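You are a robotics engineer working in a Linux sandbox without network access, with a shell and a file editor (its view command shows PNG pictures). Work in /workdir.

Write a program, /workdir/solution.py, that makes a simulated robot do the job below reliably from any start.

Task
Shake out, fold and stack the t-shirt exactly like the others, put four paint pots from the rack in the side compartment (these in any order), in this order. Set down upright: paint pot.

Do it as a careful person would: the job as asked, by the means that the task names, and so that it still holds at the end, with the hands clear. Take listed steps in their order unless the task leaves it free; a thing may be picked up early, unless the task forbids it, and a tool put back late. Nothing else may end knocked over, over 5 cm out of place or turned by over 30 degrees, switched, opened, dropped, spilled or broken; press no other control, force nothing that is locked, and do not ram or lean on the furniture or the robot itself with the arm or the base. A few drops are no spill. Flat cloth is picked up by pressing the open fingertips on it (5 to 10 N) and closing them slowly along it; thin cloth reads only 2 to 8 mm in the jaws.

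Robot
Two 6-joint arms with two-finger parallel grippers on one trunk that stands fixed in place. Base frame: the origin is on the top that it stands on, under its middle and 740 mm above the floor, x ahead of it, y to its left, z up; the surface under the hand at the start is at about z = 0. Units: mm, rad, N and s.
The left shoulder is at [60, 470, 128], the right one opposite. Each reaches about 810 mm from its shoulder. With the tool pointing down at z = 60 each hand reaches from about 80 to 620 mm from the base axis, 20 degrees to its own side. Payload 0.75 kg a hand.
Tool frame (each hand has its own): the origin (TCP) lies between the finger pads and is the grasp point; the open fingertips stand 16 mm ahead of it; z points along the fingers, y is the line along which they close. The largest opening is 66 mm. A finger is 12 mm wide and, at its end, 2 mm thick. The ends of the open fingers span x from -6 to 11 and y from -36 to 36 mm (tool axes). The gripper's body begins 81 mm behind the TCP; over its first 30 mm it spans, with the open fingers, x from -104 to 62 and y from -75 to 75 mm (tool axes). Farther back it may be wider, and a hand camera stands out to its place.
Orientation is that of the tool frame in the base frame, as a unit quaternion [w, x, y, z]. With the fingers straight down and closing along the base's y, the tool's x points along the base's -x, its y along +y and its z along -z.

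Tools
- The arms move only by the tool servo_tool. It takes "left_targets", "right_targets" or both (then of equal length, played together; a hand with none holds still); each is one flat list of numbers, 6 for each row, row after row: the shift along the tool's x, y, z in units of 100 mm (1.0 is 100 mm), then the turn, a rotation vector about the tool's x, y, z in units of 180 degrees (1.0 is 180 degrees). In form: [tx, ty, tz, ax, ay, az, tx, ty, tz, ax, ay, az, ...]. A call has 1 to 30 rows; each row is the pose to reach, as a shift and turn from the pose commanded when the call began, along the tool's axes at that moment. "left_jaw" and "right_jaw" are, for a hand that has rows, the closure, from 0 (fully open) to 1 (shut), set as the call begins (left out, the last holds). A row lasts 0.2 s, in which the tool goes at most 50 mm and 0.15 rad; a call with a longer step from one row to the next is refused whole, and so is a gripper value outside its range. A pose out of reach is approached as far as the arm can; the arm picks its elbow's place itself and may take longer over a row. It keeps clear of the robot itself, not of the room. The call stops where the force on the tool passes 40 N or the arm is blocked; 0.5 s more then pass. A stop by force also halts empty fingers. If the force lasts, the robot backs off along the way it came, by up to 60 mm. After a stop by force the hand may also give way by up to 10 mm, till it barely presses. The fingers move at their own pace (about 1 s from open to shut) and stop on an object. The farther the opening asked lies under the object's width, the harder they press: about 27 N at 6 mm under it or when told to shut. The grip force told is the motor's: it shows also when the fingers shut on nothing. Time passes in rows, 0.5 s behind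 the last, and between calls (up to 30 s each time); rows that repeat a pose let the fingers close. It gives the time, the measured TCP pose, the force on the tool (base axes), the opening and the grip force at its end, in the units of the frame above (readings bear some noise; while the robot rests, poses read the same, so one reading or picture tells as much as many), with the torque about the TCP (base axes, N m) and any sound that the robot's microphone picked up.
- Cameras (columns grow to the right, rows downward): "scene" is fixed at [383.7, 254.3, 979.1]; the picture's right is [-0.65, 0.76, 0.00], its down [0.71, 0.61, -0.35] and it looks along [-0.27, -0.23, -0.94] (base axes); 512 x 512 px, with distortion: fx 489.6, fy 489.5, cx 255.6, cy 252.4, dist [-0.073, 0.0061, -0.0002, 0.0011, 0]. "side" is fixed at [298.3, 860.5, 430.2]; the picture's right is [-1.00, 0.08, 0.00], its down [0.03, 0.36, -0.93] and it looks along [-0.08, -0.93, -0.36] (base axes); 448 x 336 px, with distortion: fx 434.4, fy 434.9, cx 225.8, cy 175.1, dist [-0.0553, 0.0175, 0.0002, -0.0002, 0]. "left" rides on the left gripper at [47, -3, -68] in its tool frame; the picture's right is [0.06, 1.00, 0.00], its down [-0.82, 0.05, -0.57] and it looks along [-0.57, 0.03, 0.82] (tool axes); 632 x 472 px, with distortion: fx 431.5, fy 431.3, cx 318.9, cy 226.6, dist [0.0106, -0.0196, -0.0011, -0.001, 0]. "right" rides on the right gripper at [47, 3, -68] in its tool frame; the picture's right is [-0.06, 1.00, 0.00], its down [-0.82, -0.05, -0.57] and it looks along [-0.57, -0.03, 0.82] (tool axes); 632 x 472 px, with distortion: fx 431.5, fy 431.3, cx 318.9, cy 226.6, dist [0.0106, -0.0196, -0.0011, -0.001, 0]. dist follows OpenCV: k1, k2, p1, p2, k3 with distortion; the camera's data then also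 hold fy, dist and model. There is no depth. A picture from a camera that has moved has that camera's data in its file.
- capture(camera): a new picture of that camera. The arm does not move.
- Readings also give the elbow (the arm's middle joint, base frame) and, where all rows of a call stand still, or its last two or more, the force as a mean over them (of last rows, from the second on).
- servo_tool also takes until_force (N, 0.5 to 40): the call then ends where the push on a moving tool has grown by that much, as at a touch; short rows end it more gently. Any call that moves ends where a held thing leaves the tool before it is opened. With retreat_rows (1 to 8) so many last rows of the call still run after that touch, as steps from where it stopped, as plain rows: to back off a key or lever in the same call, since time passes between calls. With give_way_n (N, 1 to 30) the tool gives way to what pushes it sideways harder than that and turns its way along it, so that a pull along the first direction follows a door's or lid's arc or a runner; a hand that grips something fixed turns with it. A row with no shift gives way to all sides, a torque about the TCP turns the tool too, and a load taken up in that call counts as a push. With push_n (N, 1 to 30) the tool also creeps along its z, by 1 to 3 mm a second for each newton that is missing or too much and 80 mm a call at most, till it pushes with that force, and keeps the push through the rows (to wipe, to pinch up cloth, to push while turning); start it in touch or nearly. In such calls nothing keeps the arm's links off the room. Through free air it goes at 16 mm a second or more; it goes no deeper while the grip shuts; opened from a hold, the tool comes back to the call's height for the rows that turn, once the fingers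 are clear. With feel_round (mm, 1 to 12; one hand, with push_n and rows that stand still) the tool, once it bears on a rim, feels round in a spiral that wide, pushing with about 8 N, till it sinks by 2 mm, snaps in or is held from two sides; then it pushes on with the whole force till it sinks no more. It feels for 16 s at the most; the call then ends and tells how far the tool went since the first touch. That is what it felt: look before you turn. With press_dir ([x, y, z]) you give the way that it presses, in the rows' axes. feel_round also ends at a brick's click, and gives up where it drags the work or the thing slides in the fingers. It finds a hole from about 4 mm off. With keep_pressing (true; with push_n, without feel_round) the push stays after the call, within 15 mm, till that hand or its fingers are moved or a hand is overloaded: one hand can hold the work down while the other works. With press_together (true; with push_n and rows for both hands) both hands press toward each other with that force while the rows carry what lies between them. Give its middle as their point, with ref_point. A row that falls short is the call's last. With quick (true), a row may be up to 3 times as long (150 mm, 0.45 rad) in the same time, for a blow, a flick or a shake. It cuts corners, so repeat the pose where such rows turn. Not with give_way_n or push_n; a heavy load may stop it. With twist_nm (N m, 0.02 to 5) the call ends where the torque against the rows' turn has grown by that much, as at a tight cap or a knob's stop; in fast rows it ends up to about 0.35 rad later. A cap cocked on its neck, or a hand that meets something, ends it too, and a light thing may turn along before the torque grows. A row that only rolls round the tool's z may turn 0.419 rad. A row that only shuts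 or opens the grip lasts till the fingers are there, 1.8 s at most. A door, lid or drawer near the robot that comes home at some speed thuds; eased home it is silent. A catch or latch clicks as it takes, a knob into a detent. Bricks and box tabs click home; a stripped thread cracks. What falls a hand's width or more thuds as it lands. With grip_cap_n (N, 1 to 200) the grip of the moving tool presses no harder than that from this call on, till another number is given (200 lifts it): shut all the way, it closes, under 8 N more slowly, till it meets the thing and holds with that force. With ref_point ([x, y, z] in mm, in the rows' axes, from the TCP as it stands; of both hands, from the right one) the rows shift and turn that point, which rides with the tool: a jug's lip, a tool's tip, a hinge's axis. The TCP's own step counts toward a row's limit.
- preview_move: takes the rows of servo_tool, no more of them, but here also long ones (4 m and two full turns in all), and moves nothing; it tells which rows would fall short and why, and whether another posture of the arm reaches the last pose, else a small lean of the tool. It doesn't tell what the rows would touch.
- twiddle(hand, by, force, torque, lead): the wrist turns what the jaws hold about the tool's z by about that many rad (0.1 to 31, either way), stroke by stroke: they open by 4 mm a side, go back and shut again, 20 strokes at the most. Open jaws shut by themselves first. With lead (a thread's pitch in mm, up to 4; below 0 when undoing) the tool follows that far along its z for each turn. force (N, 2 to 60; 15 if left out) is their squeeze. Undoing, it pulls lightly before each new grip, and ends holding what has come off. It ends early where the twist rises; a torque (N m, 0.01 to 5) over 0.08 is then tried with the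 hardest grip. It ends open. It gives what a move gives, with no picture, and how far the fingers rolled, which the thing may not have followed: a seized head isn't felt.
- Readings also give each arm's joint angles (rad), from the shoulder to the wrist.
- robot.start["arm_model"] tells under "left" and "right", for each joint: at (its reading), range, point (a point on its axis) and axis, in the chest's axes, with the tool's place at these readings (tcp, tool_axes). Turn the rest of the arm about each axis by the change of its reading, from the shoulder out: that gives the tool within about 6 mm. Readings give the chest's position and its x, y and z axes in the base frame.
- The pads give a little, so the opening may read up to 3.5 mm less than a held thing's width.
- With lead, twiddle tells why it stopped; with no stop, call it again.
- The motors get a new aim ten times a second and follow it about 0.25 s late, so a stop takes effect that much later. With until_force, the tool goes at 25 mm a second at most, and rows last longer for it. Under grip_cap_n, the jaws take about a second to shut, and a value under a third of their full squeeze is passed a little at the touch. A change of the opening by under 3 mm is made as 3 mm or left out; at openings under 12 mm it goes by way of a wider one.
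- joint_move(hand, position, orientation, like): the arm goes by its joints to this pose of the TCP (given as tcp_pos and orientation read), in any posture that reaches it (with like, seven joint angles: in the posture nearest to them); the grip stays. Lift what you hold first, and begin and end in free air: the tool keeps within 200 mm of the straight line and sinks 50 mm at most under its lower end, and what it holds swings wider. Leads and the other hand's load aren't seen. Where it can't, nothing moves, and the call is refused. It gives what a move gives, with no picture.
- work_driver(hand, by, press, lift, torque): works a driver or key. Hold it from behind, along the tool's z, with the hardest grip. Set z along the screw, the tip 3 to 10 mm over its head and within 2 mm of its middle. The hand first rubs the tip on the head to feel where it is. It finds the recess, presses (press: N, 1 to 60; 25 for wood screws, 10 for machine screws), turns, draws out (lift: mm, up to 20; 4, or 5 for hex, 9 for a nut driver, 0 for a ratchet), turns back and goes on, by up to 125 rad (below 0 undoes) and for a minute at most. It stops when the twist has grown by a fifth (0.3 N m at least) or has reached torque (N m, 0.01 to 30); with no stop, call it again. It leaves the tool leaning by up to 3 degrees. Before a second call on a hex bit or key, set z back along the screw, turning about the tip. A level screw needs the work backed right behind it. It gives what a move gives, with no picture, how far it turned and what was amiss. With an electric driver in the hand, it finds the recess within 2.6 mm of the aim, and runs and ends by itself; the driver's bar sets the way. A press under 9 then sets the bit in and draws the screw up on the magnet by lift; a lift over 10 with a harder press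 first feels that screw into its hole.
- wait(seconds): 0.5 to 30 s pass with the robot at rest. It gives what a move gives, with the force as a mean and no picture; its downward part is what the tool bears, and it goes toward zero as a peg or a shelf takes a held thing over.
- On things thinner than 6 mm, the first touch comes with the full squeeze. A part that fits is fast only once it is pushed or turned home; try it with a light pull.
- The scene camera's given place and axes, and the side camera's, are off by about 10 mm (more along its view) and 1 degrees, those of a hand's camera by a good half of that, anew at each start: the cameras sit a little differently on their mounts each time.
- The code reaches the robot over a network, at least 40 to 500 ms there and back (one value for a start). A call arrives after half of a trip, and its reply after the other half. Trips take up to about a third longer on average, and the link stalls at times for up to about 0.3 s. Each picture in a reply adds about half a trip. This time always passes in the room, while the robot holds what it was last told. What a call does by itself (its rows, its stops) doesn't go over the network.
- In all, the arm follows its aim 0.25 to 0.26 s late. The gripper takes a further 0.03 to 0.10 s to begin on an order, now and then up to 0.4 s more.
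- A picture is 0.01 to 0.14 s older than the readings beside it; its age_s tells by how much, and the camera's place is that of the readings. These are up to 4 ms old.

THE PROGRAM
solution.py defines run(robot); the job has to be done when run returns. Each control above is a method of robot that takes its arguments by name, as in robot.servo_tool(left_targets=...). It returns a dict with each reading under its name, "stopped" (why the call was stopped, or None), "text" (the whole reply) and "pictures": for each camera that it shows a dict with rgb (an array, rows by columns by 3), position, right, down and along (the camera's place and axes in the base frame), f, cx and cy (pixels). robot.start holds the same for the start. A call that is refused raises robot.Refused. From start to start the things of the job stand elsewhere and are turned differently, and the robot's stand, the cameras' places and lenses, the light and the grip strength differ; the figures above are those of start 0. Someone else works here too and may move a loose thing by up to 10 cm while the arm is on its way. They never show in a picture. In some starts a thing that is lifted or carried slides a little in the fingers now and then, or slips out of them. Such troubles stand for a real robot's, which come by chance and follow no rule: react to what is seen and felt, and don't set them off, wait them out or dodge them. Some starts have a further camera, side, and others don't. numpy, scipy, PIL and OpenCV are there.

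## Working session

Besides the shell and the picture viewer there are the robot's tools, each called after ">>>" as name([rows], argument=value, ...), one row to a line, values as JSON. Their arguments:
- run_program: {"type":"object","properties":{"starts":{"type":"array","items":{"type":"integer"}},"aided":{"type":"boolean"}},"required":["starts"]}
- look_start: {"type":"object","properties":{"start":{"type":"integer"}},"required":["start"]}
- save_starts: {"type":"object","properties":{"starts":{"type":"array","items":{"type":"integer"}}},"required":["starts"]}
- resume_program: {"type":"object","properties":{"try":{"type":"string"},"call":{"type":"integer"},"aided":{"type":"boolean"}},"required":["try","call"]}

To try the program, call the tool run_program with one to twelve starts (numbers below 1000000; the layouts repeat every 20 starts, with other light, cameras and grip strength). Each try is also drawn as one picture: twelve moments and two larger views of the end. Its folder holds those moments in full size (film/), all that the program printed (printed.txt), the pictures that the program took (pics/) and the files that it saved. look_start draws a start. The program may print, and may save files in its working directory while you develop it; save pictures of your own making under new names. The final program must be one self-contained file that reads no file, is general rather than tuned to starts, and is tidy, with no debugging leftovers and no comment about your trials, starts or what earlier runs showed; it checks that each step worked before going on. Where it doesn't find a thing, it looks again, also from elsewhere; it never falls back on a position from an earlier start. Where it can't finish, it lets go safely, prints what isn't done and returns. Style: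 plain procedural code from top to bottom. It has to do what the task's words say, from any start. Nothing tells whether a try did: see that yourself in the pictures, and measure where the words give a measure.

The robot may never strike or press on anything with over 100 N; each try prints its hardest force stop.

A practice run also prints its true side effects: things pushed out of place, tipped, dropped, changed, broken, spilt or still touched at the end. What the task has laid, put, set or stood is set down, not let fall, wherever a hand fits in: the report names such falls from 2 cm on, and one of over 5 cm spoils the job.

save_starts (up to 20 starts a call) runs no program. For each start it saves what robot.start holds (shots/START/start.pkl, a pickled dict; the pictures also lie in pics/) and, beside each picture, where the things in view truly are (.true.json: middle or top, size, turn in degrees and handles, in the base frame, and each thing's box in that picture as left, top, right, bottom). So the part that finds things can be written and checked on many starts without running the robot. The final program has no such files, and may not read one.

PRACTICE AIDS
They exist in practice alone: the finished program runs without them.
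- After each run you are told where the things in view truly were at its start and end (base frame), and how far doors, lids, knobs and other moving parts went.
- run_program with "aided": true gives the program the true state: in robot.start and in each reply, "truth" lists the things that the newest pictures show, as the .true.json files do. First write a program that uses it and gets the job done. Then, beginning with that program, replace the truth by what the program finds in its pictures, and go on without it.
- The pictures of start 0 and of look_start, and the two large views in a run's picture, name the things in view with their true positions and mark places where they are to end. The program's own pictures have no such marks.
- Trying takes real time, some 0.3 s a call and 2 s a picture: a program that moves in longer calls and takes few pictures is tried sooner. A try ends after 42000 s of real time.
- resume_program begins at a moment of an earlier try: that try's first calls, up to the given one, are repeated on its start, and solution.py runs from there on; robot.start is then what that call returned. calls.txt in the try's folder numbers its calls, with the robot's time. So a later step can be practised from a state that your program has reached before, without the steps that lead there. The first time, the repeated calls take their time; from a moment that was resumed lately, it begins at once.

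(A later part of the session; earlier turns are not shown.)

```bash
cd /workdir; cat parts/a_head.py parts/b_cam.py parts/c_shirt.py
```

```text
"""Shake out, fold and stack the t-shirt, then put the four paint pots in the side compartment.

Lengths are in mm in the base frame, headings in degrees from +x toward +y.
"""
import re

import cv2
import numpy as np
from scipy import ndimage
from scipy.optimize import least_squares
from scipy.spatial.transform import Rotation
import sys; sys.path.insert(0, '/workdir'); import dbg; from dbg import log  # DBG

HANDS = ("left", "right")
SHOULDER = {"left": np.array([60.0, 470, 128]), "right": np.array([60.0, -470, 128])}
TABLE_EDGE = 560
TIME_ALLOWED, TIME_PER_FOLD = 1500, 450  # seconds: for the shirt, and for one attempt at it

state = {"reading": {}, "command": {}, "goal": {}, "fold_line": -1.0}


class Setback(Exception):
    """A step did not go as planned."""


# ---------------------------------------------------------------- plane geometry

def unit(vector):
    return vector / max(np.linalg.norm(vector), 1e-9)


def heading(vector):
    return np.degrees(np.arctan2(vector[1], vector[0]))


def toward(angle):
    return np.array([np.cos(np.radians(angle)), np.sin(np.radians(angle))])


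def wrap(angle, period=360):
    return (angle + period / 2) % period - period / 2


def azimuth(hand, point):
    return heading(np.asarray(point)[:2] - SHOULDER[hand][:2])


def radius(hand, point):
    return np.linalg.norm(np.asarray(point)[:2] - SHOULDER[hand][:2])


def axes(angle):
    """Rows: the direction across a heading (to its right) and the direction along it."""
    return np.array([toward(angle - 90), toward(angle)])


def placed(frame, points):
    """Base-frame places of (across, along) points of a frame (x, y, heading)."""
    return frame[:2] + np.asarray(points, float) @ axes(frame[2])


def local(frame, points):
    return (points - frame[:2]) @ axes(frame[2]).T


# ---------------------------------------------------------------- cameras

CELL = 2.0
GRID = np.stack(np.meshgrid(np.arange(-160, 660, CELL), np.arange(-440, 860, CELL), indexing="ij"), -1)
PLATE_RADIUS, PLATE_TOP = 102.3, 8.0


def at_height(points, z):
    return np.concatenate([points, np.full(np.shape(points)[:-1] + (1,), z)], -1)


def project(camera, points):
    offset = points - camera["position"]
    depth = np.maximum(offset @ camera["along"], 1.0)
    x, y = offset @ camera["right"] / depth, offset @ camera["down"] / depth
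    k1, k2, p1, p2, k3 = camera["dist"]
    r2 = np.minimum(x * x + y * y, 1.5)
    gain = 1 + k1 * r2 + k2 * r2 ** 2 + k3 * r2 ** 3
    u = x * gain + 2 * p1 * x * y + p2 * (r2 + 2 * x * x)
    v = y * gain + p1 * (r2 + 2 * y * y) + 2 * p2 * x * y
    return np.stack([camera["f"] * u + camera["cx"], camera["fy"] * v + camera["cy"]], -1)


def unproject(camera, pixels, z):
    matrix = np.array([[camera["f"], 0, camera["cx"]], [0, camera["fy"], camera["cy"]], [0, 0, 1]])
    pixels = np.asarray(pixels, float).reshape(-1, 1, 2)
    flat = cv2.undistortPoints(pixels, matrix, np.asarray(camera["dist"], float))[:, 0]
    rays = flat[:, :1] * camera["right"] + flat[:, 1:] * camera["down"] + camera["along"]
    return (camera["position"] + rays * (z - camera["position"][2]) / rays[:, 2:])[:, :2]


def corrected(camera, fix):
    """The camera shifted by fix[:3] and turned by the rotation vector fix[3:]."""
    turn = Rotation.from_rotvec(fix[3:]).as_matrix()
    turned = {name: turn @ camera[name] for name in ("right", "down", "along")}
    return {**camera, **turned, "position": camera["position"] + fix[:3]}


def sample(camera, image, points, outside=np.nan):
    pixels = project(camera, points)
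    return ndimage.map_coordinates(image, [pixels[..., 1], pixels[..., 0]], order=1, cval=outside)


def on_grid(image, points):
    index = (points - GRID[0, 0]) / CELL
    return ndimage.map_coordinates(image, np.moveaxis(index, -1, 0), order=1, mode="nearest")


def softened(gap, scale):
    """Residuals whose squares make a loss that tolerates outliers."""
    return np.sign(gap) * np.sqrt(np.log1p((gap / scale) ** 2))


def signed_distance(mask):
    return ndimage.distance_transform_edt(~mask) - ndimage.distance_transform_edt(mask)


def calibrate_scene(camera):
    """The scene camera's mounting error, from the rims of the arms' octagonal base plates."""
    light = np.log(camera["rgb"].astype(float).mean(2) + 10)
    angles = np.radians(np.repeat([-135, -90, -45, 0, 45, 90, 135], 9))
    normal = np.c_[np.cos(angles), np.sin(angles), 0 * angles]
    tangent = np.c_[-np.sin(angles), np.cos(angles), 0 * angles]
    octagon = PLATE_RADIUS * normal + np.tile(np.linspace(-32, 32, 9), 7)[:, None] * tangent
    rims = [octagon + [x, y, PLATE_TOP] for x, y, _ in SHOULDER.values()]
    shifts = np.array([[x, y, 0.0] for x in range(-70, 71, 2) for y in range(-70, 71, 2)])
    scores = []
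    for rim in rims:
        at = rim + shifts[:, None]
        step = np.nan_to_num(sample(camera, light, at + 3 * normal) - sample(camera, light, at - 3 * normal))
        scores.append(np.clip(step, -0.5, 0.5).sum(1).reshape(71, 71))
    support = [ndimage.maximum_filter(score, 25) for score in scores]
    guess = np.vstack([rims[k] + shifts[np.argmax(scores[k] + support[1 - k])] for k in (0, 1)])
    rim, normal = np.vstack(rims), np.vstack([normal, normal])
    reach = np.arange(-6, 6.01, 0.25)
    fix = np.zeros(6)
    for scale in (3.0, 1.0, 1.0):
        seen = corrected(camera, fix)
        level = sample(seen, light, guess[:, None] + reach[:, None] * normal[:, None])
        good = level[:, -1] - level[:, 0] > 0.4
        rise = np.clip(np.diff(np.exp(level[good]), axis=1), 0, None) ** 2
        offset = rise @ (reach[1:] - 0.125) / rise.sum(1)
        pixels = project(seen, guess[good] + offset[:, None] * normal[good])

        def misfit(trial):
            gap = (unproject(corrected(camera, trial), pixels, PLATE_TOP) - rim[good, :2]) * normal[good, :2]
            return np.r_[softened(gap.sum(1), scale), trial[:3] / [8, 8, 14], trial[3:] / np.radians(0.8)]

        fix = least_squares(misfit, fix, x_scale=[10] * 3 + [0.01] * 3).x
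        guess = rim
    return fix


# ---------------------------------------------------------------- seeing the shirt

# The flat shirt in its own frame: across, and along from the middle of the neck toward the hem.
HALF = np.array([[174, 455], [180, 175], [216, 175], [273, 83], [57, -13], [30, 0]], float)
OUTLINE = np.vstack([HALF, HALF[::-1] * [-1, 1]])
HEM, SLEEVE = HALF[0], HALF[3]
CLOTH_TOP, PRINT_TO_NECK, PRINT_WIDTH = 4.0, 117.0, 92.0
HUES = {"green": (128, 28), "blue": (228, 22), "yellow": (54, 12), "red": (0, 15)}


def is_cloth(rgb):
    red, green, blue = np.moveaxis(cv2.GaussianBlur(rgb, (3, 3), 0.6).astype(float), -1, 0)
    return (green - red > 0.25 * green + 4) & (blue - red > 0.2 * green) & (green > 0.85 * blue)


def colour_mask(camera, colour):
    """The pixels that have this colour, once the pale things in view are made grey."""
    rgb = camera["rgb"].astype(np.float32)
    pale = np.median(rgb[(rgb.min(2) > 0.7 * rgb.max(2)) & (rgb.max(2) > 80)], axis=0)
    hue, saturation, value = np.moveaxis(cv2.cvtColor(rgb / pale, cv2.COLOR_RGB2HSV), -1, 0)
    middle, spread = HUES[colour]
    return (np.abs(wrap(hue - middle)) < spread) & (saturation > 0.33) & (value > 0.25)


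def classify(camera):
    """Per pixel: 1 for cloth, 0 where the dark robot hides the table, -1 for the rest."""
    cloth = ndimage.binary_opening(is_cloth(camera["rgb"]))
    light = camera["rgb"].mean(2)
    dark = ndimage.binary_opening((light < 0.5 * np.percentile(light, 70)) & ~cloth, iterations=3)
    return np.where(ndimage.binary_dilation(dark, iterations=3), 0.0, np.where(cloth, 1.0, -1.0))


def from_above(camera, labels):
    return sample(camera, labels, at_height(GRID, CLOTH_TOP), outside=0.0)


def area(mask):
    return mask.sum() * CELL ** 2


def largest(mask):
    parts, count = ndimage.label(mask)
    return parts == 1 + np.argmax(np.bincount(parts.ravel(), minlength=count + 2)[1:])


def silhouette(view):
    """The loose shirt's cells in a view from above, with its print filled in."""
    cloth = (view > 0.02) & (GRID[..., 1] > -20)
    return largest(ndimage.binary_fill_holes(ndimage.binary_closing(cloth, iterations=3)))


def with_print(mask, yellow):
    """The silhouette without the notch that the print makes where it meets an edge."""
    if not mask.any():
        return mask
    hull = filled(cv2.convexHull(np.argwhere(mask).astype(np.int32))[:, 0], mask.shape)
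    middle = largest(ndimage.binary_opening(yellow & hull & (GRID[..., 1] > 70), iterations=3))
    return ndimage.binary_fill_holes(mask | (hull & (CELL * ndimage.distance_transform_edt(~middle) < 42) & middle.any()))


def rim_of(mask, known):
    """Points on the mask's edge, where that edge is really seen."""
    edge = mask & ~ndimage.binary_erosion(mask)
    return GRID[edge & ndimage.binary_erosion(known, iterations=4)]


def register(camera, labels, rim):
    """A hand camera corrected so that it sees the shirt's edge where the scene camera does."""
    if len(rim) < 60:
        return camera
    points = at_height(rim[::3], CLOTH_TOP)
    distance = signed_distance(ndimage.binary_fill_holes(labels > 0))
    hidden = ndimage.binary_dilation(labels == 0, iterations=3).astype(float)

    def gaps(fix):
        trial = corrected(camera, fix)
        unseen = sample(trial, hidden, points, outside=1.0) > 0.5
        return np.where(unseen, 8.0, sample(trial, distance, points, outside=0.0))

    def misfit(fix, scale):
        return np.r_[0.3 * softened(gaps(fix), scale), fix[:3] / 7, fix[3:] / np.radians(3)]

    turns = np.radians(np.arange(-6, 6.1, 1.5))
    fix = min((np.r_[0, 0, 0, a, b, c] for a in turns for b in turns for c in turns),
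              key=lambda trial: np.sum(misfit(trial, 10) ** 2))
    for scale in (6, 2):
        fix = least_squares(misfit, fix, x_scale=[10] * 3 + [0.01] * 3, args=(scale,)).x
    state["last_fix"] = fix  # DBG
    return corrected(camera, fix)


def combine(scene, hand):
    """From two cameras: the shirt's cells, the cells seen at all, and the cells of the print."""
    view = from_above(scene, classify(scene))
    known = ndimage.binary_erosion(ndimage.binary_closing(view != 0), iterations=2)
    labels = classify(hand)
    other = from_above(register(hand, labels, rim_of(silhouette(view), known)), labels)
    both = np.where(known, view, other)
    mask = with_print(silhouette(both), from_above(scene, colour_mask(scene, "yellow") * 1.0) > 0.5)
    printed = largest(ndimage.binary_closing(ndimage.binary_opening(mask & (both < -0.5)), iterations=4))
    return mask, known | ndimage.binary_closing(other != 0), printed


def cut(polygon, normal, limit):
    """The polygon without what lies farther than limit along normal."""
    kept = []
    for a, b in zip(polygon, np.roll(polygon, -1, axis=0)):
        over_a, over_b = a @ normal - limit, b @ normal - limit
        if over_a <= 0:
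            kept.append(a)
        if over_a * over_b < 0:
            kept.append(a + (b - a) * over_a / (over_a - over_b))
    return np.array(kept)


def filled(polygon, shape):
    """A mask of a polygon given in cell units."""
    corners = np.round(16 * polygon[:, ::-1]).astype(np.int32)
    return cv2.fillPoly(np.zeros(shape, np.uint8), [corners], 1, shift=4) > 0


def traced(polygon):
    """Evenly spaced points round a polygon."""
    closed = np.vstack([polygon, polygon[0]])
    length = np.r_[0, np.cumsum(np.linalg.norm(np.diff(closed, axis=0), axis=1))]
    steps = np.arange(0, length[-1], 8)
    return np.c_[np.interp(steps, length, closed[:, 0]), np.interp(steps, length, closed[:, 1])]


def refine(mask, known, points, frame):
    """The frame near the given one that lays the points best on the silhouette's edge."""
    distance = CELL * signed_distance(mask)
    points = points[on_grid(known.astype(float), placed(frame, points)) > 0.5]
    for scale in (12, 4):
        frame = least_squares(lambda trial: softened(on_grid(distance, placed(trial, points)), scale),
                              frame, x_scale=[4, 4, 1]).x
    return frame


def match(mask, known, polygon, angles):
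    """How well a polygon can cover the silhouette (overlap over union), and its frame."""
    size, half = 4 * CELL, 48
    coarse = np.pad(np.where(mask, 1.0, -1.0 * known)[::4, ::4], half, constant_values=-1).astype(np.float32)
    middle = (polygon.min(0) + polygon.max(0)) / 2
    best = (-np.inf, None)
    for angle in angles:
        kernel = filled((polygon - middle) @ axes(angle) / size + half, (2 * half + 1,) * 2)
        _, score, _, (column, row) = cv2.minMaxLoc(cv2.matchTemplate(coarse, kernel.astype(np.float32), cv2.TM_CCORR))
        if score > best[0]:
            best = (score, np.r_[GRID[4 * row, 4 * column] - middle @ axes(angle), angle])
    frame = refine(mask, known, traced(polygon), best[1])
    model = filled((placed(frame, polygon) - GRID[0, 0]) / CELL, mask.shape)
    return (model & mask).sum() / max((mask | (model & known)).sum(), 1), frame


DIAGONAL = np.array([0.640, 0.769])
# The shapes that the shirt takes when it is laid down by two of its corners, with the least fit that counts.
SHAPES = {
    "open": (cut(OUTLINE, np.array([0.0, -1.0]), -55), 0.74),
    "by sleeve +1": (cut(OUTLINE, DIAGONAL, 225), 0.83),
    "by sleeve -1": (cut(OUTLINE, DIAGONAL * [-1, 1], 225), 0.83),
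}


def recognise(mask, known, expected):
    """The name and frame of the shape that the silhouette has, among expected names and headings; else None twice."""
    if area(mask) < 85000:
        return None, None
    fits = {name: match(mask, known, SHAPES[name][0], range(angle - 25, angle + 26, 5)) for name, angle in expected.items()}
    name = max(fits, key=lambda name: fits[name][0] - SHAPES[name][1])
    log('   fits', {n: round(f[0], 2) for n, f in fits.items()})  # DBG
    return (name, fits[name][1]) if fits[name][0] > SHAPES[name][1] else (None, None)


def extent(mask, frame, axis, places):
    """The silhouette's two edges along one axis of a frame, near these places on the other axis."""
    points = local(frame, GRID[mask])
    bands = [points[np.abs(points[:, 1 - axis] - place) < 5, axis] for place in places]
    return np.array([[band.min(), band.max()] if len(band) else [0, 0] for band in bands])


def squared(mask, frame):
    """The frame at the middle of the shirt's straight lower edge, square to it, near a frame that is roughly so."""
    places = np.array([-130, -110, -90, -70, 70, 90, 110, 130])
    slope, offset = np.polyfit(places, extent(mask, frame, 1, places)[:, 1], 1)
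    frame = np.r_[placed(frame, [0, offset]), frame[2] + np.degrees(np.arctan(slope))]
    frame[:2] = placed(frame, [extent(mask, frame, 0, [-15, -25, -35]).mean(), 0])
    return frame


def waist_frame(mask, printed):
    """The frame at the print's lower edge if the shirt lies open and face up, hem toward the robot; else None."""
    if area(printed) < 4000:
        return None
    frame, places = np.r_[GRID[printed].mean(0), 175], np.arange(20, 150, 15)
    for _ in range(3):
        frame[:2] = placed(frame, [0, np.percentile(local(frame, GRID[printed])[:, 1], 99)])
        sides = extent(mask, frame, 0, places)
        slope, offset = np.polyfit(places, sides.mean(1), 1)
        frame = np.r_[placed(frame, [offset, 0]), frame[2] - np.degrees(np.arctan(slope))]
    aside = local(frame, GRID[printed])[:, 0].mean()
    log('   body', frame, np.int32(np.diff(sides).ravel()), round(aside), np.int32(extent(mask, frame, 1, [-140, 0, 140])[:, 1]))  # DBG
    square = abs(wrap(frame[2] - 175)) < 22 and abs(aside) < 20 and np.abs(np.diff(sides) - 345).max() < 24
    return frame if square else None
```

```bash
cd /workdir; cat parts/e_motion.py parts/f_cloth.py
```

```text
# ---------------------------------------------------------------- moving the arms
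# A hand's goal is (x, y, z, yaw, lean). It points down, tipped by lean toward its yaw, and further outward
# if it has to be to reach.

PARK = {"left": (400, 660, 340, -106, 0), "right": (280, -430, 280, 20, 0)}
BOX_OUTLOOKS = ((370, -185, 415, -90, -33), (330, -120, 400, -90, -33), (370, -250, 415, -90, -33))
TILTS = np.arange(0, 130, 0.5)


def call(name, **arguments):
    robot = state["robot"]
    try:
        reply = getattr(robot, name)(**arguments)
    except robot.Refused as refusal:
        for hand in HANDS:
            adopt_reading(hand)
        raise Setback(f"{name} was refused: {refusal}")
    state["reading"].update(reply)
    dbg.called(state, name, arguments, reply)  # DBG
    return reply


def look(camera):
    picture = call("capture", camera=camera)["pictures"][camera]
    return corrected(picture, state["scene_fix"]) if camera == "scene" else picture


def tcp(hand):
    return np.array(state["reading"][hand + "_tcp_pos"], float)


def tool_axes(hand):
    return Rotation.from_quat(np.roll(state["reading"][hand + "_orientation"], -1)).as_matrix()


def force(hand):
    return np.array(state["reading"][hand + "_contact_force"], float)


def opening(hand):
    return state["reading"][hand + "_gripper_width"]


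def holds_cloth(hand):
    return 0.8 < opening(hand) < 22


def adopt_reading(hand):
    """Makes the measured pose the commanded one, as the robot itself does after a stop."""
    turn = tool_axes(hand)
    axis = np.cross(turn[:, 2], [0, 0, -1.0])
    upright = Rotation.from_rotvec(unit(axis) * np.arctan2(np.linalg.norm(axis), -turn[2, 2])).as_matrix() @ turn
    outward = azimuth(hand, tcp(hand))
    state["command"][hand] = (tcp(hand), turn)
    state["goal"][hand] = np.r_[tcp(hand), outward + wrap(heading(-upright[:, 0]) - outward), 0]


def tipped(tilts, angle):
    return Rotation.from_rotvec(np.radians(np.reshape(tilts, (-1, 1))) * np.r_[toward(angle - 90), 0]).as_matrix()


def pose(hand, goal):
    """The pose to command for a goal: raised by the arm's sag, with the least tilt that the arm needs."""
    place = goal[:3] + [0, 0, 21 * min(1, (radius(hand, goal) / 620) ** 2)]
    down = Rotation.from_euler("z", goal[3], degrees=True).as_matrix() @ np.diag([-1.0, 1, -1])
    inward = np.interp(radius(hand, goal), [150, 215], [17, 0])
    down = tipped(goal[4], goal[3])[0] @ down
    turns = tipped(TILTS - inward, azimuth(hand, goal)) @ down
    wrist = place - 200 * turns[:, :, 2] - SHOULDER[hand]
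    stretch, level = np.linalg.norm(wrist, axis=1), np.linalg.norm(wrist[:, :2], axis=1) + 1e-6
    rise = np.arctan2(wrist[:, 2], level) - np.arccos(np.clip(stretch / 606, 0, 1))
    forearm = np.c_[wrist[:, :2] * (np.cos(rise) / level)[:, None], np.sin(rise)]
    bend = np.degrees(np.arccos(np.clip((forearm * turns[:, :, 2]).sum(1), -1, 1)))
    excess = np.maximum(stretch - 590, bend - 118)
    if excess.min() > 10: log('  !! out of reach', hand, np.round(goal), round(excess.min()))  # DBG
    return place, turns[np.argmax(excess <= max(0, excess.min() + 1))]


def play(paths, jaws=None, **options):
    """Sends lists of poses as rows; jaws are openings in mm."""
    for first in range(0, len(next(iter(paths.values()))), 30):
        arguments = dict(options)
        for hand, path in paths.items():
            origin, basis = state["command"][hand]
            rows = [np.r_[basis.T @ (place - origin) / 100, Rotation.from_matrix(basis.T @ turn).as_rotvec() / np.pi]
                    for place, turn in path[first:first + 30]]
            arguments[hand + "_targets"] = np.ravel(rows).tolist()
            state["command"][hand] = path[first:first + 30][-1]
            if jaws and hand in jaws:
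                arguments[hand + "_jaw"] = max(0.0, 1 - jaws[hand] / 66)
        reply = call("servo_tool", **arguments)
        shortfalls = [float(gap) for gap in re.findall(r"short by ([\d.]+) mm", reply["text"])]
        if shortfalls: log('  !! short', shortfalls)  # DBG
        if reply["stopped"] or max(shortfalls, default=0) > 20:
            for hand in paths:
                adopt_reading(hand)
            raise Setback(reply["stopped"] or "a pose was out of reach")


def between(first, second, share):
    swing = Rotation.from_matrix(first[1].T @ second[1]).as_rotvec()
    return first[0] + (second[0] - first[0]) * share, first[1] @ Rotation.from_rotvec(swing * share).as_matrix()


def paced(paths, step):
    """The paths resampled together, so that no row shifts by more than step or turns too far."""
    cost = 1e-9
    for path in paths.values():
        places, turns = np.array([p for p, _ in path]), Rotation.from_matrix([t for _, t in path])
        cost = np.maximum(cost, np.linalg.norm(np.diff(places, axis=0), axis=1) / step)
        cost = np.maximum(cost, (turns[:-1].inv() * turns[1:]).magnitude() / 0.14)
    total = np.r_[0, np.cumsum(cost)]
    marks = np.interp(np.linspace(0, total[-1], int(np.ceil(total[-1])) + 1)[1:], total, np.arange(len(total)))
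    indices = np.minimum(marks.astype(int), len(total) - 2)
    return {hand: [between(path[i], path[i + 1], mark - i) for mark, i in zip(marks, indices)]
            for hand, path in paths.items()}


def go(ways, jaws=None, step=48):
    """Moves the hands through equally many goals each; angles that are left out stay."""
    paths = {}
    for hand, way in ways.items():
        paths[hand] = [state["command"][hand]]
        for point in way:
            start = state["goal"][hand]
            end = np.r_[point, start[len(point):]]
            place, turn = pose(hand, start)
            shift = paths[hand][-1][0] - place
            swing = Rotation.from_matrix(turn.T @ paths[hand][-1][1]).as_rotvec()
            for share in np.linspace(0, 1, 13)[1:]:
                place, turn = pose(hand, start + (end - start) * share)
                paths[hand].append((place + shift * (1 - share), turn @ Rotation.from_rotvec(swing * (1 - share)).as_matrix()))
            state["goal"][hand] = end
    play(paced(paths, step), jaws)


def grip(jaws, **options):
    play({hand: [state["command"][hand]] for hand in jaws}, jaws, **options)


def jump(hand, goal):
    """Goes by the joints, which also clears any offset that a stop has left in the command."""
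    goal = state["goal"][hand] = np.array(goal, float)
    place, turn = state["command"][hand] = pose(hand, goal)
    like = list(state["reading"][hand + "_joint angles"])
    like[4], like[6] = 0.0, float(np.radians(goal[3] - azimuth(hand, goal)))
    orientation = np.roll(Rotation.from_matrix(turn).as_quat(), 1)
    if call("joint_move", hand=hand, position=place.tolist(), orientation=orientation.tolist(), like=like)["stopped"]:
        adopt_reading(hand)
        raise Setback(f"the {hand} arm was stopped")


def park():
    if any(np.abs(state["goal"][hand] - PARK[hand]).max() > 1 or opening(hand) < 60 for hand in HANDS):
        go({hand: [PARK[hand]] for hand in HANDS}, jaws=dict.fromkeys(HANDS, 66))
        for hand in HANDS:
            jump(hand, PARK[hand])


def press(places, least=5.5):
    """From just above these TCP places, lowers each hand till it bears on what is below with the least force."""
    rest = {hand: np.clip(force(hand)[2], 0, 4) for hand in places}
    give = {hand: 0.15 + 3 * (radius(hand, place) / 1000) ** 2 for hand, place in places.items()}
    ways = {hand: [place - (tcp(hand) - state["goal"][hand][:3]) - [0, 0, 4 * give[hand] - 1]]
            for hand, place in places.items()}
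    for _ in range(7):
        go(ways, step=20)
        push = {hand: force(hand)[2] - rest[hand] for hand in places}
        log('   press', *[(h, np.round(tcp(h) - places[h], 1).tolist(), round(push[h], 1)) for h in places])  # DBG
        ways = {hand: [state["goal"][hand][:3] - [0, 0, np.clip((least + 2.5 - push[hand]) * give[hand], 2, 10)]]
                for hand in places if push[hand] < least}
        if not ways:
            break


# ---------------------------------------------------------------- handling cloth

def survey():
    """Parks the hands and looks at the shirt on the table."""
    park()
    scene = look("scene")
    mask, known, printed = combine(scene, look("left"))
    track_box(scene)
    state["bare"] = known & ~mask
    return mask, known, printed


def cloth_on_table():
    """The cells where the scene camera sees cloth beside the box just now."""
    scene = look("scene")
    return ndimage.binary_opening((from_above(scene, classify(scene)) > 0.5) & (GRID[..., 1] > 0), iterations=2)


def check_unmoved():
    """Makes sure that no cloth lies where the last survey saw none."""
    if "bare" in state:
        new = area(ndimage.binary_opening(state.pop("bare") & cloth_on_table(), iterations=4))
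        log('   changed', new)  # DBG
        if new > 3000:
            raise Setback("the shirt has been moved")


def can_pinch(hand, points):
    """Whether the hand reaches these places on the table without touching the box, the rack or the mast."""
    x, y = np.moveaxis(points, -1, 0)
    distance = np.linalg.norm(points - SHOULDER[hand][:2], axis=-1)
    from_box = np.linalg.norm(np.maximum(np.abs(local(state["box"], points)) - BOX_HALF, 0), axis=-1)
    least_x, least_gap = (52, 40) if hand == "right" else (-40, 30)
    free = (from_box > least_gap) & ((x > 215) | (y > 105)) & (x > least_x) & (x < TABLE_EDGE - 22)
    return free & (distance > 150) & (distance < 745)


def reachable_spot(hand, mask, spot, tolerance=35):
    """The spot, or a place on the cloth near it if the hand cannot pinch there; None if there is none."""
    if can_pinch(hand, spot):
        return spot
    distance = np.linalg.norm(GRID - spot, axis=-1)
    good = (CELL * ndimage.distance_transform_edt(mask) >= 10) & can_pinch(hand, GRID) & (distance < tolerance)
    return GRID[good][np.argmin(distance[good])] if good.any() else None


def inside_tip(mask, tip, inset=17):
    cells = GRID[mask]
    return tip + inset * unit(cells[np.linalg.norm(cells - tip, axis=1) < 45].mean(0) - tip)


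def corner_spot(mask, frame, point, outward):
    """A place to pinch just inside the silhouette's corner, near a point of the shirt's frame."""
    cells = GRID[mask]
    distance = np.linalg.norm(cells - placed(frame, point), axis=1)
    cells = cells[distance < max(55, distance.min() + 25)]
    return inside_tip(mask, cells[np.argmax(local(frame, cells) @ outward)], 19)


def aimed(hand, spot, yaw=None):
    """A pinch at a spot; a hand that has to tilt far keeps its yaw outward, so that both fingers touch."""
    outward = azimuth(hand, spot)
    if yaw is None:
        return (*spot, outward)
    freedom = np.interp(radius(hand, spot), [180, 220, 570, 650], [10, 90, 90, 0])
    return (*spot, outward + np.clip(wrap(yaw - outward, 180), -freedom, freedom))


def level_lean(hand, goal):
    """The lean that takes the place of a far hand's outward tilt, so that both its fingertips stay level."""
    outward = azimuth(hand, goal)
    tilt = np.degrees(np.arcsin(pose(hand, np.r_[goal, 0])[1][:2, 2] @ toward(outward)))
    share = toward(goal[3] - outward)[0]
    return tilt / share if tilt > 1 and abs(share) > 0.7 else 0.0


def pinch(spots, height=0.0, sweep=None):
    """Presses the open fingertips on the cloth at each (x, y, yaw) and closes them; tries again on a thin catch.

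    With a sweep, (opening, shift), the left hand moves as it closes, to gather the edges of two layers."""
    places, angles, widths, wads = {}, {}, dict.fromkeys(spots, 38), dict.fromkeys(spots, 2.0)
    if sweep:
        widths["left"], wads["left"] = sweep[0], 4.3
    for hand, (x, y, yaw) in spots.items():
        angles[hand] = yaw, level_lean(hand, (x, y, height + 18, yaw))
        turn = pose(hand, np.r_[x, y, height + 18, angles[hand]])[1]
        places[hand] = np.array([x, y, height + 3 + 8 * abs(turn[2, 0])]) - turn @ [2.5, 0, 16]
    go({hand: [(*place[:2], max(state["goal"][hand][2], place[2] + 70), angles[hand][0], 0),
               (*place[:2], place[2] + 70, *angles[hand]), place + [0, 0, 22]] for hand, place in places.items()}, widths)
    check_unmoved()
    for last_try in (False, False, True):
        press(places)
        if sweep and "left" in places:
            go({"left": [state["goal"]["left"][:3] + np.r_[sweep[1], 0]]}, {"left": 0}, step=7)
        grip(dict.fromkeys(places, 0))
        places = {hand: place for hand, place in places.items()
                  if not (holds_cloth(hand) and (last_try or opening(hand) > wads[hand]))}
        if not places:
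            return
        log('   MISSED', {h: opening(h) for h in places})  # DBG
        grip({hand: widths[hand] for hand in places})
        go({hand: [place + [0, 0, 80]] for hand, place in places.items()},
           {hand: min(66, widths[hand] + 6) for hand in places})
        go({hand: [place + [0, 0, 22]] for hand, place in places.items()})
    raise Setback("the fingers did not catch the cloth")


def check_held(*hands):
    if not all(holds_cloth(hand) for hand in hands):
        raise Setback("the shirt slipped from the fingers")


def shake(*hands, depth=80):
    strokes = [depth, 0, depth, 0, 0]
    play({hand: [(state["command"][hand][0] - [0, 0, stroke], state["command"][hand][1]) for stroke in strokes]
          for hand in hands}, quick=True)
    check_held(*hands)


def let_go(*hands, width=42):
    """Opens the hands and draws them back along their fingers, then up."""
    grip(dict.fromkeys(hands, width))
    backs = {hand: state["goal"][hand][:3] - 35 * state["command"][hand][1][:, 2] for hand in hands}
    go({hand: [back + [0, 0, 15], back + [0, 0, 110]] for hand, back in backs.items()})


def hold_line():
    """The heading, the distance and the downward slope from the right hand to the left one."""
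    line = state["goal"]["left"][:3] - state["goal"]["right"][:3]
    span = np.linalg.norm(line)
    return 90 + wrap(heading(line) - 90), span, -np.degrees(np.arcsin(line[2] / span))


def carry(*stations, step=48):
    """Moves both hands as one. A station is the right hand's x, y, z and the hold line; its slope may be left out."""
    now = np.r_[state["goal"]["right"][:3], hold_line()]
    spin = {hand: state["goal"][hand][3] - now[3] for hand in HANDS}
    ways = {hand: [] for hand in HANDS}
    for station in stations:
        station = np.r_[station, 0.0][:6]
        turning = np.abs(station - now)[[3, 5]].max()
        for x, y, z, angle, span, slope in np.linspace(now, station, 2 + int(turning / 15))[1:]:
            level, drop = span * toward(slope)
            for hand, place in (("right", (x, y, z)), ("left", (*([x, y] + level * toward(angle)), z - drop))):
                outward = azimuth(hand, place)
                ways[hand].append((*place, np.clip(spin[hand] + angle, outward - 166, outward + 166), 0))
        now = station
    go(ways, step=step)
    check_held(*HANDS)


HANG = {"left": (215, 130, 640, -20, 0), "right": (260, 130, 590, 60, 0)}
TRAIL = {"left": [(215, 90, 565), (330, 625, 45)], "right": [(270, 165, 480), (290, 215, 50)]}


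def withdraw(hand):
    """Opens a hand, lifts it and parks it."""
    x, y, z = state["goal"][hand][:3]
    grip({hand: 50})
    if z < 170:
        back = np.array([x, y]) - 40 * toward(azimuth(hand, (x, y))) * (radius(hand, (x, y)) > 600)
        go({hand: [(*back, z + 110)]})
    go({hand: [PARK[hand]]})
    jump(hand, PARK[hand])


def recover():
    """After a setback: lays down on the free table whatever cloth is still held, and parks both hands."""
    for _ in range(4):
        try:
            holders = [hand for hand in HANDS if holds_cloth(hand)]
            aloft = [hand for hand in holders if tcp(hand)[2] > 75 or tcp(hand)[1] < 50]
            keeper = aloft[0] if aloft else None
            for hand in HANDS:
                if hand != keeper:
                    withdraw(hand)
            if keeper:
                x, y, z = state["goal"][keeper][:3]
                inward = SHOULDER[keeper][:2] + toward(azimuth(keeper, (x, y))) * np.clip(radius(keeper, (x, y)), 300, 600)
                go({keeper: [(*inward, max(z, 600)), HANG[keeper], *TRAIL[keeper]]})
                withdraw(keeper)
            return
        except Setback as setback:
            log('  RECOVER', setback)  # DBG
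            continue
```

```bash
cd /workdir; cat parts/g_spread.py parts/i_pots.py parts/z_run.py; cat o_dev.py; cat build.py
```

```text
# ---------------------------------------------------------------- shaking out

WHOLE_SIDES = {"open": (-1, 1), "by sleeve +1": (-1,), "by sleeve -1": (1,)}
BEYOND_EDGE = np.array([3000.0, 300])
# The right hand's x, y, z, with the hold line's heading and slope, while the shirt is laid by one side.
SIDE_LAY = [(505, 0, 515, 60, 0), (418, 125, 410, 58, 10), (237, 190, 265, 66, 12), (75, 245, 36, 62, 0)]


def by_side(mask, frame, side):
    """Pinches for this side's sleeve in the right hand and its hem in the left; None if they cannot reach."""
    sleeve = reachable_spot("right", mask, corner_spot(mask, frame, SLEEVE * [side, 1], [side, -0.3]), 60)
    hem = reachable_spot("left", mask, corner_spot(mask, frame, HEM * [side, 1], [side, 1]))
    if sleeve is None or hem is None:
        return None
    return {"right": aimed("right", sleeve), "left": aimed("left", hem, heading(hem - sleeve))}


def shoulder_spot(hand, mask, frame, side):
    """A place just inside a sleeve's upper edge, near the shoulder, where the hand can pinch; None if there is none."""
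    for inset in (15, 30):
        for across in side * np.array([195, 210, 180, 225, 165]):
            top, bottom = extent(mask, frame, 1, [across])[0]
            spot = placed(frame, [across - 6 * side, top + inset])
            if 15 < top < min(110, bottom - 2 * inset) and can_pinch(hand, spot):
                return spot
    return None


def by_shoulders(mask, frame, side):
    """Pinches for this side's shoulder in the right hand and the other one in the left; None if they cannot reach."""
    spots = {"right": shoulder_spot("right", mask, frame, side), "left": shoulder_spot("left", mask, frame, -side)}
    if any(spot is None for spot in spots.values()):
        return None
    return {hand: aimed(hand, spot) for hand, spot in spots.items()}


def loose_tip(mask, last_hold):
    """The tip to lift next: the one farthest from the last hold, else the one that sticks out most."""
    edge = mask & ~ndimage.binary_erosion(mask)
    if last_hold is None:
        return GRID[edge][np.argmin(ndimage.gaussian_filter(mask * 1.0, 30 / CELL)[edge])]
    return GRID[edge][np.argmax(np.linalg.norm(GRID[edge] - last_hold, axis=1))]


def stretch_and_shake(station, widest):
    """Lifts the shirt with both hands to a station, pulls it taut and shakes it; returns the hands' distance."""
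    (x, y), (angle, span, _) = state["goal"]["right"][:2], hold_line()
    lift = [(max(x, 90), y, 200, angle, span - 10)]
    if angle > 110:
        lift = [(x, y, 170, angle, min(span, 400)), (x - 20, y, 330, angle, 320), (420, 90, 400, 95, 320)]
    carry(*lift, (*station, min(span, widest - 15)))
    pulls = []
    while hold_line()[1] < widest and (len(pulls) < 2 or pulls[-1] < pulls[0] + 4):
        carry((*station, hold_line()[1] + 20))
        pulls.append(-force("left")[:2] @ toward(station[3]))
    log('   stretch', round(span), round(hold_line()[1]), np.array(pulls))  # DBG
    span = hold_line()[1] - 15
    carry((*station, span))
    shake(*HANDS)
    return span


def take_back():
    """Lifts the shirt off the pile and trails it over the table."""
    pinch({"left": aimed("left", placed(pile_frame(), [-55, -70]))}, height=PILE_TOP + 15)
    recover()


def draw_out(mask, last_hold, both_hands):
    """Shakes the shirt by one tip and trails it over the table; with both hands, takes its far end too.

    Returns the place from which the next tip should be farthest."""
    spot = reachable_spot("left", mask, inside_tip(mask, loose_tip(mask, last_hold), 14), 500) if mask.any() else None
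    if spot is None:
        return take_back()
    pinch({"left": aimed("left", spot)})
    go({"left": [(*spot, 200, azimuth("left", spot), 0), (260, 230, 450), HANG["left"]]})
    shake("left", depth=100)
    go({"left": TRAIL["left"]})
    check_held("left")
    strip = cloth_on_table()
    end = inside_tip(strip, loose_tip(strip, tcp("left")[:2]), 16) if both_hands and strip.any() else None
    if end is not None: log('   far end', end, round(np.linalg.norm(end - tcp('left')[:2])), round(radius('right', end)))  # DBG
    if end is None or not can_pinch("right", end):
        let_go("left")
        return tcp("left")[:2]
    pinch({"right": aimed("right", end)})
    span = stretch_and_shake((150, 75, 420, 84), 525)
    carry((150, 75, 380, 84, span), (504, state["wall"] + 42, 42, 95, span), step=42)
    let_go(*HANDS)
    return BEYOND_EDGE


def lay_by_shoulders():
    """Lifts the shirt by both shoulders, shakes it and lays it down with its hem toward the robot."""
    y = state["wall"] + 45
    span = stretch_and_shake((165, y + 65, 495, 79), 410)
    carry((140, y + 68, 415, 79, span), (502, y, 45, 80, span), step=42)
    let_go(*HANDS)


def lay_by_side():
    """Lifts the shirt by a sleeve and the hem below it, shakes it and draws it flat across the table."""
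    (x, y), (angle, span, _) = state["goal"]["right"][:2], hold_line()
    log('   side hold', round(angle), round(span))  # DBG
    taut = min(span, 362)
    carry((x, y, 150, angle, span), (300, 105, 535, 80, taut))
    shake(*HANDS)
    shift = np.clip(state["wall"] - 45, -12, 10)
    path = [(x, y + shift, z, angle, taut, slope) for x, y, z, angle, slope in SIDE_LAY]
    carry(path[0])
    carry(*path[1:], step=42)
    let_go(*HANDS)


# The shapes that each move can leave, with their headings from the neck toward the hem.
OUTCOMES = {draw_out: {"open": 180, "by sleeve +1": 45, "by sleeve -1": 325},
            lay_by_side: {"open": 75}, lay_by_shoulders: {"open": 175}}


def next_move(mask, name, frame, face_up, last_move):
    """The move that brings a known shape on, and its pinches; None twice if the hands can reach none.

    The shirt keeps its face up if the right hand takes side -1, and is turned over if it takes side +1."""
    right_side = -1 if face_up else 1
    options = [(lay_by_side, side) for side in sorted(WHOLE_SIDES[name], key=lambda side: side != right_side)]
    shoulders = [(lay_by_shoulders, right_side), (lay_by_shoulders, -right_side)]
    if last_move is not lay_by_shoulders and name != "by sleeve -1":
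        options.insert(0, shoulders[0])
    for move, side in options + shoulders:
        pinches = (by_side if move is lay_by_side else by_shoulders)(mask, frame, side)
        if pinches:
            log('   move', move.__name__, side, {h: np.int32(p).tolist() for h, p in pinches.items()})  # DBG
            return move, pinches
    return None, None


def spread_shirt():
    """Works the shirt until it lies open and face up; returns its silhouette, its print and the frame at its waist."""
    last_move, last_hold, lays = draw_out, None, 0
    while state["reading"]["clock"] < TIME_ALLOWED:
        try:
            mask, known, printed = survey()
            waist = waist_frame(mask, printed)
            if waist is not None:
                log('ROUND ready', waist, 'area', area(mask), 'print', area(printed))  # DBG
                return mask, printed, waist
            name, frame = recognise(mask, known, OUTCOMES[last_move]) if lays < 7 else (None, None)
            log('ROUND', name, frame, 'area', area(mask), 'print', area(printed))  # DBG
            # A collar that stays folded over the print comes free when the shirt is turned over.
            face_up = area(printed) > (500 if lays < 3 else 3000)
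            move, pinches = next_move(mask, name, frame, face_up, last_move) if name else (None, None)
            if move:
                lays += 1
                pinch(pinches)
                last_move, last_hold = move, None
                move()
            else:
                last_move, lays = draw_out, 0
                last_hold = draw_out(mask, last_hold, both_hands=area(mask) > 40000)
        except Setback as setback:
            log('SETBACK', setback)  # DBG
            recover()
            last_hold = None
    raise Setback("the shirt would not lie open")


# ---------------------------------------------------------------- the pots

COMPARTMENT, COMPARTMENT_HALF = np.array([-127.0, 0]), np.array([42.0, 144])
SLOTS = (46, -4, -54, -104, 100)
OUTLOOKS = ((170, -40, 300, 90, 0), (380, 10, 300, 60, 0))
BOX_FLOOR, GRASP_DEPTH, CARRY_HEIGHT = 4.0, 14.0, 108.0


def in_compartment(box, spot):
    return np.all(np.abs(local(box, spot) - COMPARTMENT) < COMPARTMENT_HALF - 8)


def hand_view():
    """The right hand's picture, with the camera placed by the wide open fingers that it sees."""
    camera = look("right")
    if "hand_shift" not in state:
        shift = calibrate_hand(camera, tcp("right"), tool_axes("right"))
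        log('   hand', state.get('hand_fix'))  # DBG
        if shift is None:
            return camera
        state["hand_shift"] = shift
    return corrected(camera, np.r_[tool_axes("right") @ state["hand_shift"], 0, 0, 0])


def settle(place, step=25):
    """Moves the right hand's TCP to a place by its readings, which trail the command."""
    go({"right": [state["goal"]["right"][:3] + place - tcp("right")]}, step=step)


def pick_pot(colour, spot, others):
    """Centres the right hand on a pot's lid by its camera and grips the pot."""
    def clearance(yaw):
        fingers = spot + np.outer([-42, 42], toward(yaw + 90))
        return min([40.0] + [np.linalg.norm(fingers - other, axis=1).min() for other in others])

    yaw = max((90, 45, 0, 135), key=clearance)
    go({"right": [(*spot, 190, yaw), (*spot, 94, yaw)]}, jaws={"right": 66})
    lid = measure_lid(hand_view(), colour, np.r_[spot, POT_HEIGHT + 5])
    log('   lid', colour, state.get('lid_fit'))  # DBG
    if lid is None:
        raise Setback(f"the {colour} pot is not where it was")
    settle(lid + [0, 0, 26])
    for depth in (GRASP_DEPTH, GRASP_DEPTH, GRASP_DEPTH, None):
        lid = measure_lid(hand_view(), colour, lid)
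        if lid is None:
            raise Setback(f"the {colour} pot is not where it was")
        miss = lid - [0, 0, GRASP_DEPTH] - tcp("right")
        log('   lid', state.get('lid_fit'), 'miss', miss)  # DBG
        if depth is None or np.all(np.abs(miss) < [3, 3, 6]):
            break
        settle(lid - [0, 0, GRASP_DEPTH])
    grip({"right": 0}, grip_cap_n=18)
    if not 25 < opening("right") < 38:
        raise Setback(f"the {colour} pot was not gripped")
    return POT_HEIGHT - (lid[2] - tcp("right")[2])


def place_pot(box, slot, height):
    """Carries the held pot, whose foot is this far below the TCP, round the pile to a slot and sets it down."""
    spot, entry = placed(box, [[COMPARTMENT[0], slot], [COMPARTMENT[0], -185]])
    x, y, z = state["goal"]["right"][:3]
    clear = np.array([x, y]) + 4 * toward(azimuth("right", (x, y)))
    go({"right": [(*clear, z + 20), (*clear, CARRY_HEIGHT), (*entry, CARRY_HEIGHT, 45), (*spot, CARRY_HEIGHT, box[2]),
                  (*spot, BOX_RIM + height + 8)]})
    if opening("right") < 25:
        raise Setback("the pot slipped from the fingers")
    score, across = rim_score(hand_view()), axes(box[2])[0]
    shift = max(range(-20, 21), key=lambda shift: score(box + np.r_[shift * across, 0]))
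    log('   walls', shift, round(score(box + np.r_[shift * across, 0]), 3))  # DBG
    place = np.r_[spot + shift * across, BOX_FLOOR + height]
    settle(place + [0, 0, 20])
    press({"right": place}, least=4)
    grip({"right": 48})
    go({"right": [(*state["goal"]["right"][:2], 150)]})


def survey_pots(pile):
    """Where each pot stands; those that the scene camera misses are sought with the hand's camera."""
    park()
    scene = look("scene")
    pots = {colour: find_pot(scene, colour, pile) for colour in HUES}
    for outlook in OUTLOOKS:
        if any(spot is None for spot in pots.values()):
            go({"right": [outlook]})
            camera = look("right")
            pots = {colour: find_pot(camera, colour, pile) if spot is None else spot for colour, spot in pots.items()}
    log('POTS', pots)  # DBG
    return {colour: spot for colour, spot in pots.items() if spot is not None}


def move_pots(box, pile):
    """Puts the pots in the side compartment; returns the colours of those that are not there."""
    filled_slots = {}
    for _ in range(10):
        pots = survey_pots(pile)
        stowed = {colour: local(box, spot)[1] for colour, spot in pots.items() if in_compartment(box, spot)}
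        waiting = [colour for colour in pots if colour not in stowed]
        taken = [*stowed.values(), *(slot for colour, slot in filled_slots.items() if colour not in pots)]
        free = [slot for slot in SLOTS if all(abs(slot - other) > 34 for other in taken)]
        if not waiting or not free:
            break
        colour = max(waiting, key=lambda colour: pots[colour][1])
        try:
            place_pot(box, free[0], pick_pot(colour, pots[colour], [pots[other] for other in pots if other != colour]))
            filled_slots[colour] = free[0]
        except Setback as setback:
            log('SETBACK', setback)  # DBG
            grip({"right": 60})
            go({"right": [(*state["goal"]["right"][:2], 190)]})
    return [colour for colour in HUES if colour not in stowed]


# ---------------------------------------------------------------- the job

def prepare():
    """Parks the arms, calibrates the scene camera and finds the box, if need be with the right hand's camera."""
    for hand in HANDS:
        adopt_reading(hand)
    for hand in HANDS:
        jump(hand, PARK[hand])
    state["scene_fix"] = calibrate_scene(call("capture", camera="scene")["pictures"]["scene"])
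    np.save('fix.npy', state["scene_fix"])  # DBG
    for outlook in BOX_OUTLOOKS:
        track_box(look("scene"))
        if "box" in state:
            return
        go({"right": [outlook]})
        track_box(look("right"))
        park()
    if "box" not in state:
        raise Setback("the box with the pile was not found")


def stack_shirt():
    """Folds and stacks the shirt until it lies neatly or the time is used up; returns what is left undone."""
    allowance = 1.0
    while state["reading"]["clock"] < TIME_ALLOWED:
        try:
            if fold_and_stack():
                if untidiness() <= allowance:
                    return []
                if state["reading"]["clock"] > TIME_ALLOWED - TIME_PER_FOLD:
                    return ["the t-shirt is on the pile, but not neatly folded"]
                allowance = min(allowance + 0.15, 1.3)
                park()
                take_back()
        except Setback as setback:
            log('SETBACK', setback)  # DBG
            recover()
    return ["the t-shirt is not folded and stacked"]


def run(robot):
    state["robot"] = robot
    state["reading"].update(robot.start)
    shirt, pots = ["the t-shirt is not folded and stacked"], list(HUES)
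    try:
        prepare()
        shirt = stack_shirt()
        log('SHIRT', shirt)  # DBG
        pots = move_pots(state["box"], pile_frame())
        park()
    except Setback as setback:
        print("Stopped:", setback)
        recover()
    undone = shirt + [f"the {colour} pot is not in the side compartment" for colour in pots]
    print("Not done: " + "; ".join(undone) if undone else "The t-shirt is stacked and the four pots are in the side compartment.")
TIME_ALLOWED, TIME_PER_FOLD = 780, 330
_untidiness = untidiness
def untidiness():
    value = _untidiness()
    log('UNTIDY', value)
    return 9 if state['reading']['clock'] < 430 else value
"""python build.py [override.py | --final]: parts -> main.py and solution.py"""
import glob,sys,re
src=''.join(open(f).read() for f in sorted(glob.glob('/workdir/parts/*.py'))).rstrip()+'\n'
open('/workdir/main.py','w').write(src)
if sys.argv[1:]==['--final']:
    src=''.join(l for l in src.splitlines(True) if not l.rstrip().endswith('# DBG'))
elif sys.argv[1:]: src+='\n\n'+open(sys.argv[1]).read()
open('/workdir/solution.py','w').write(src)
```

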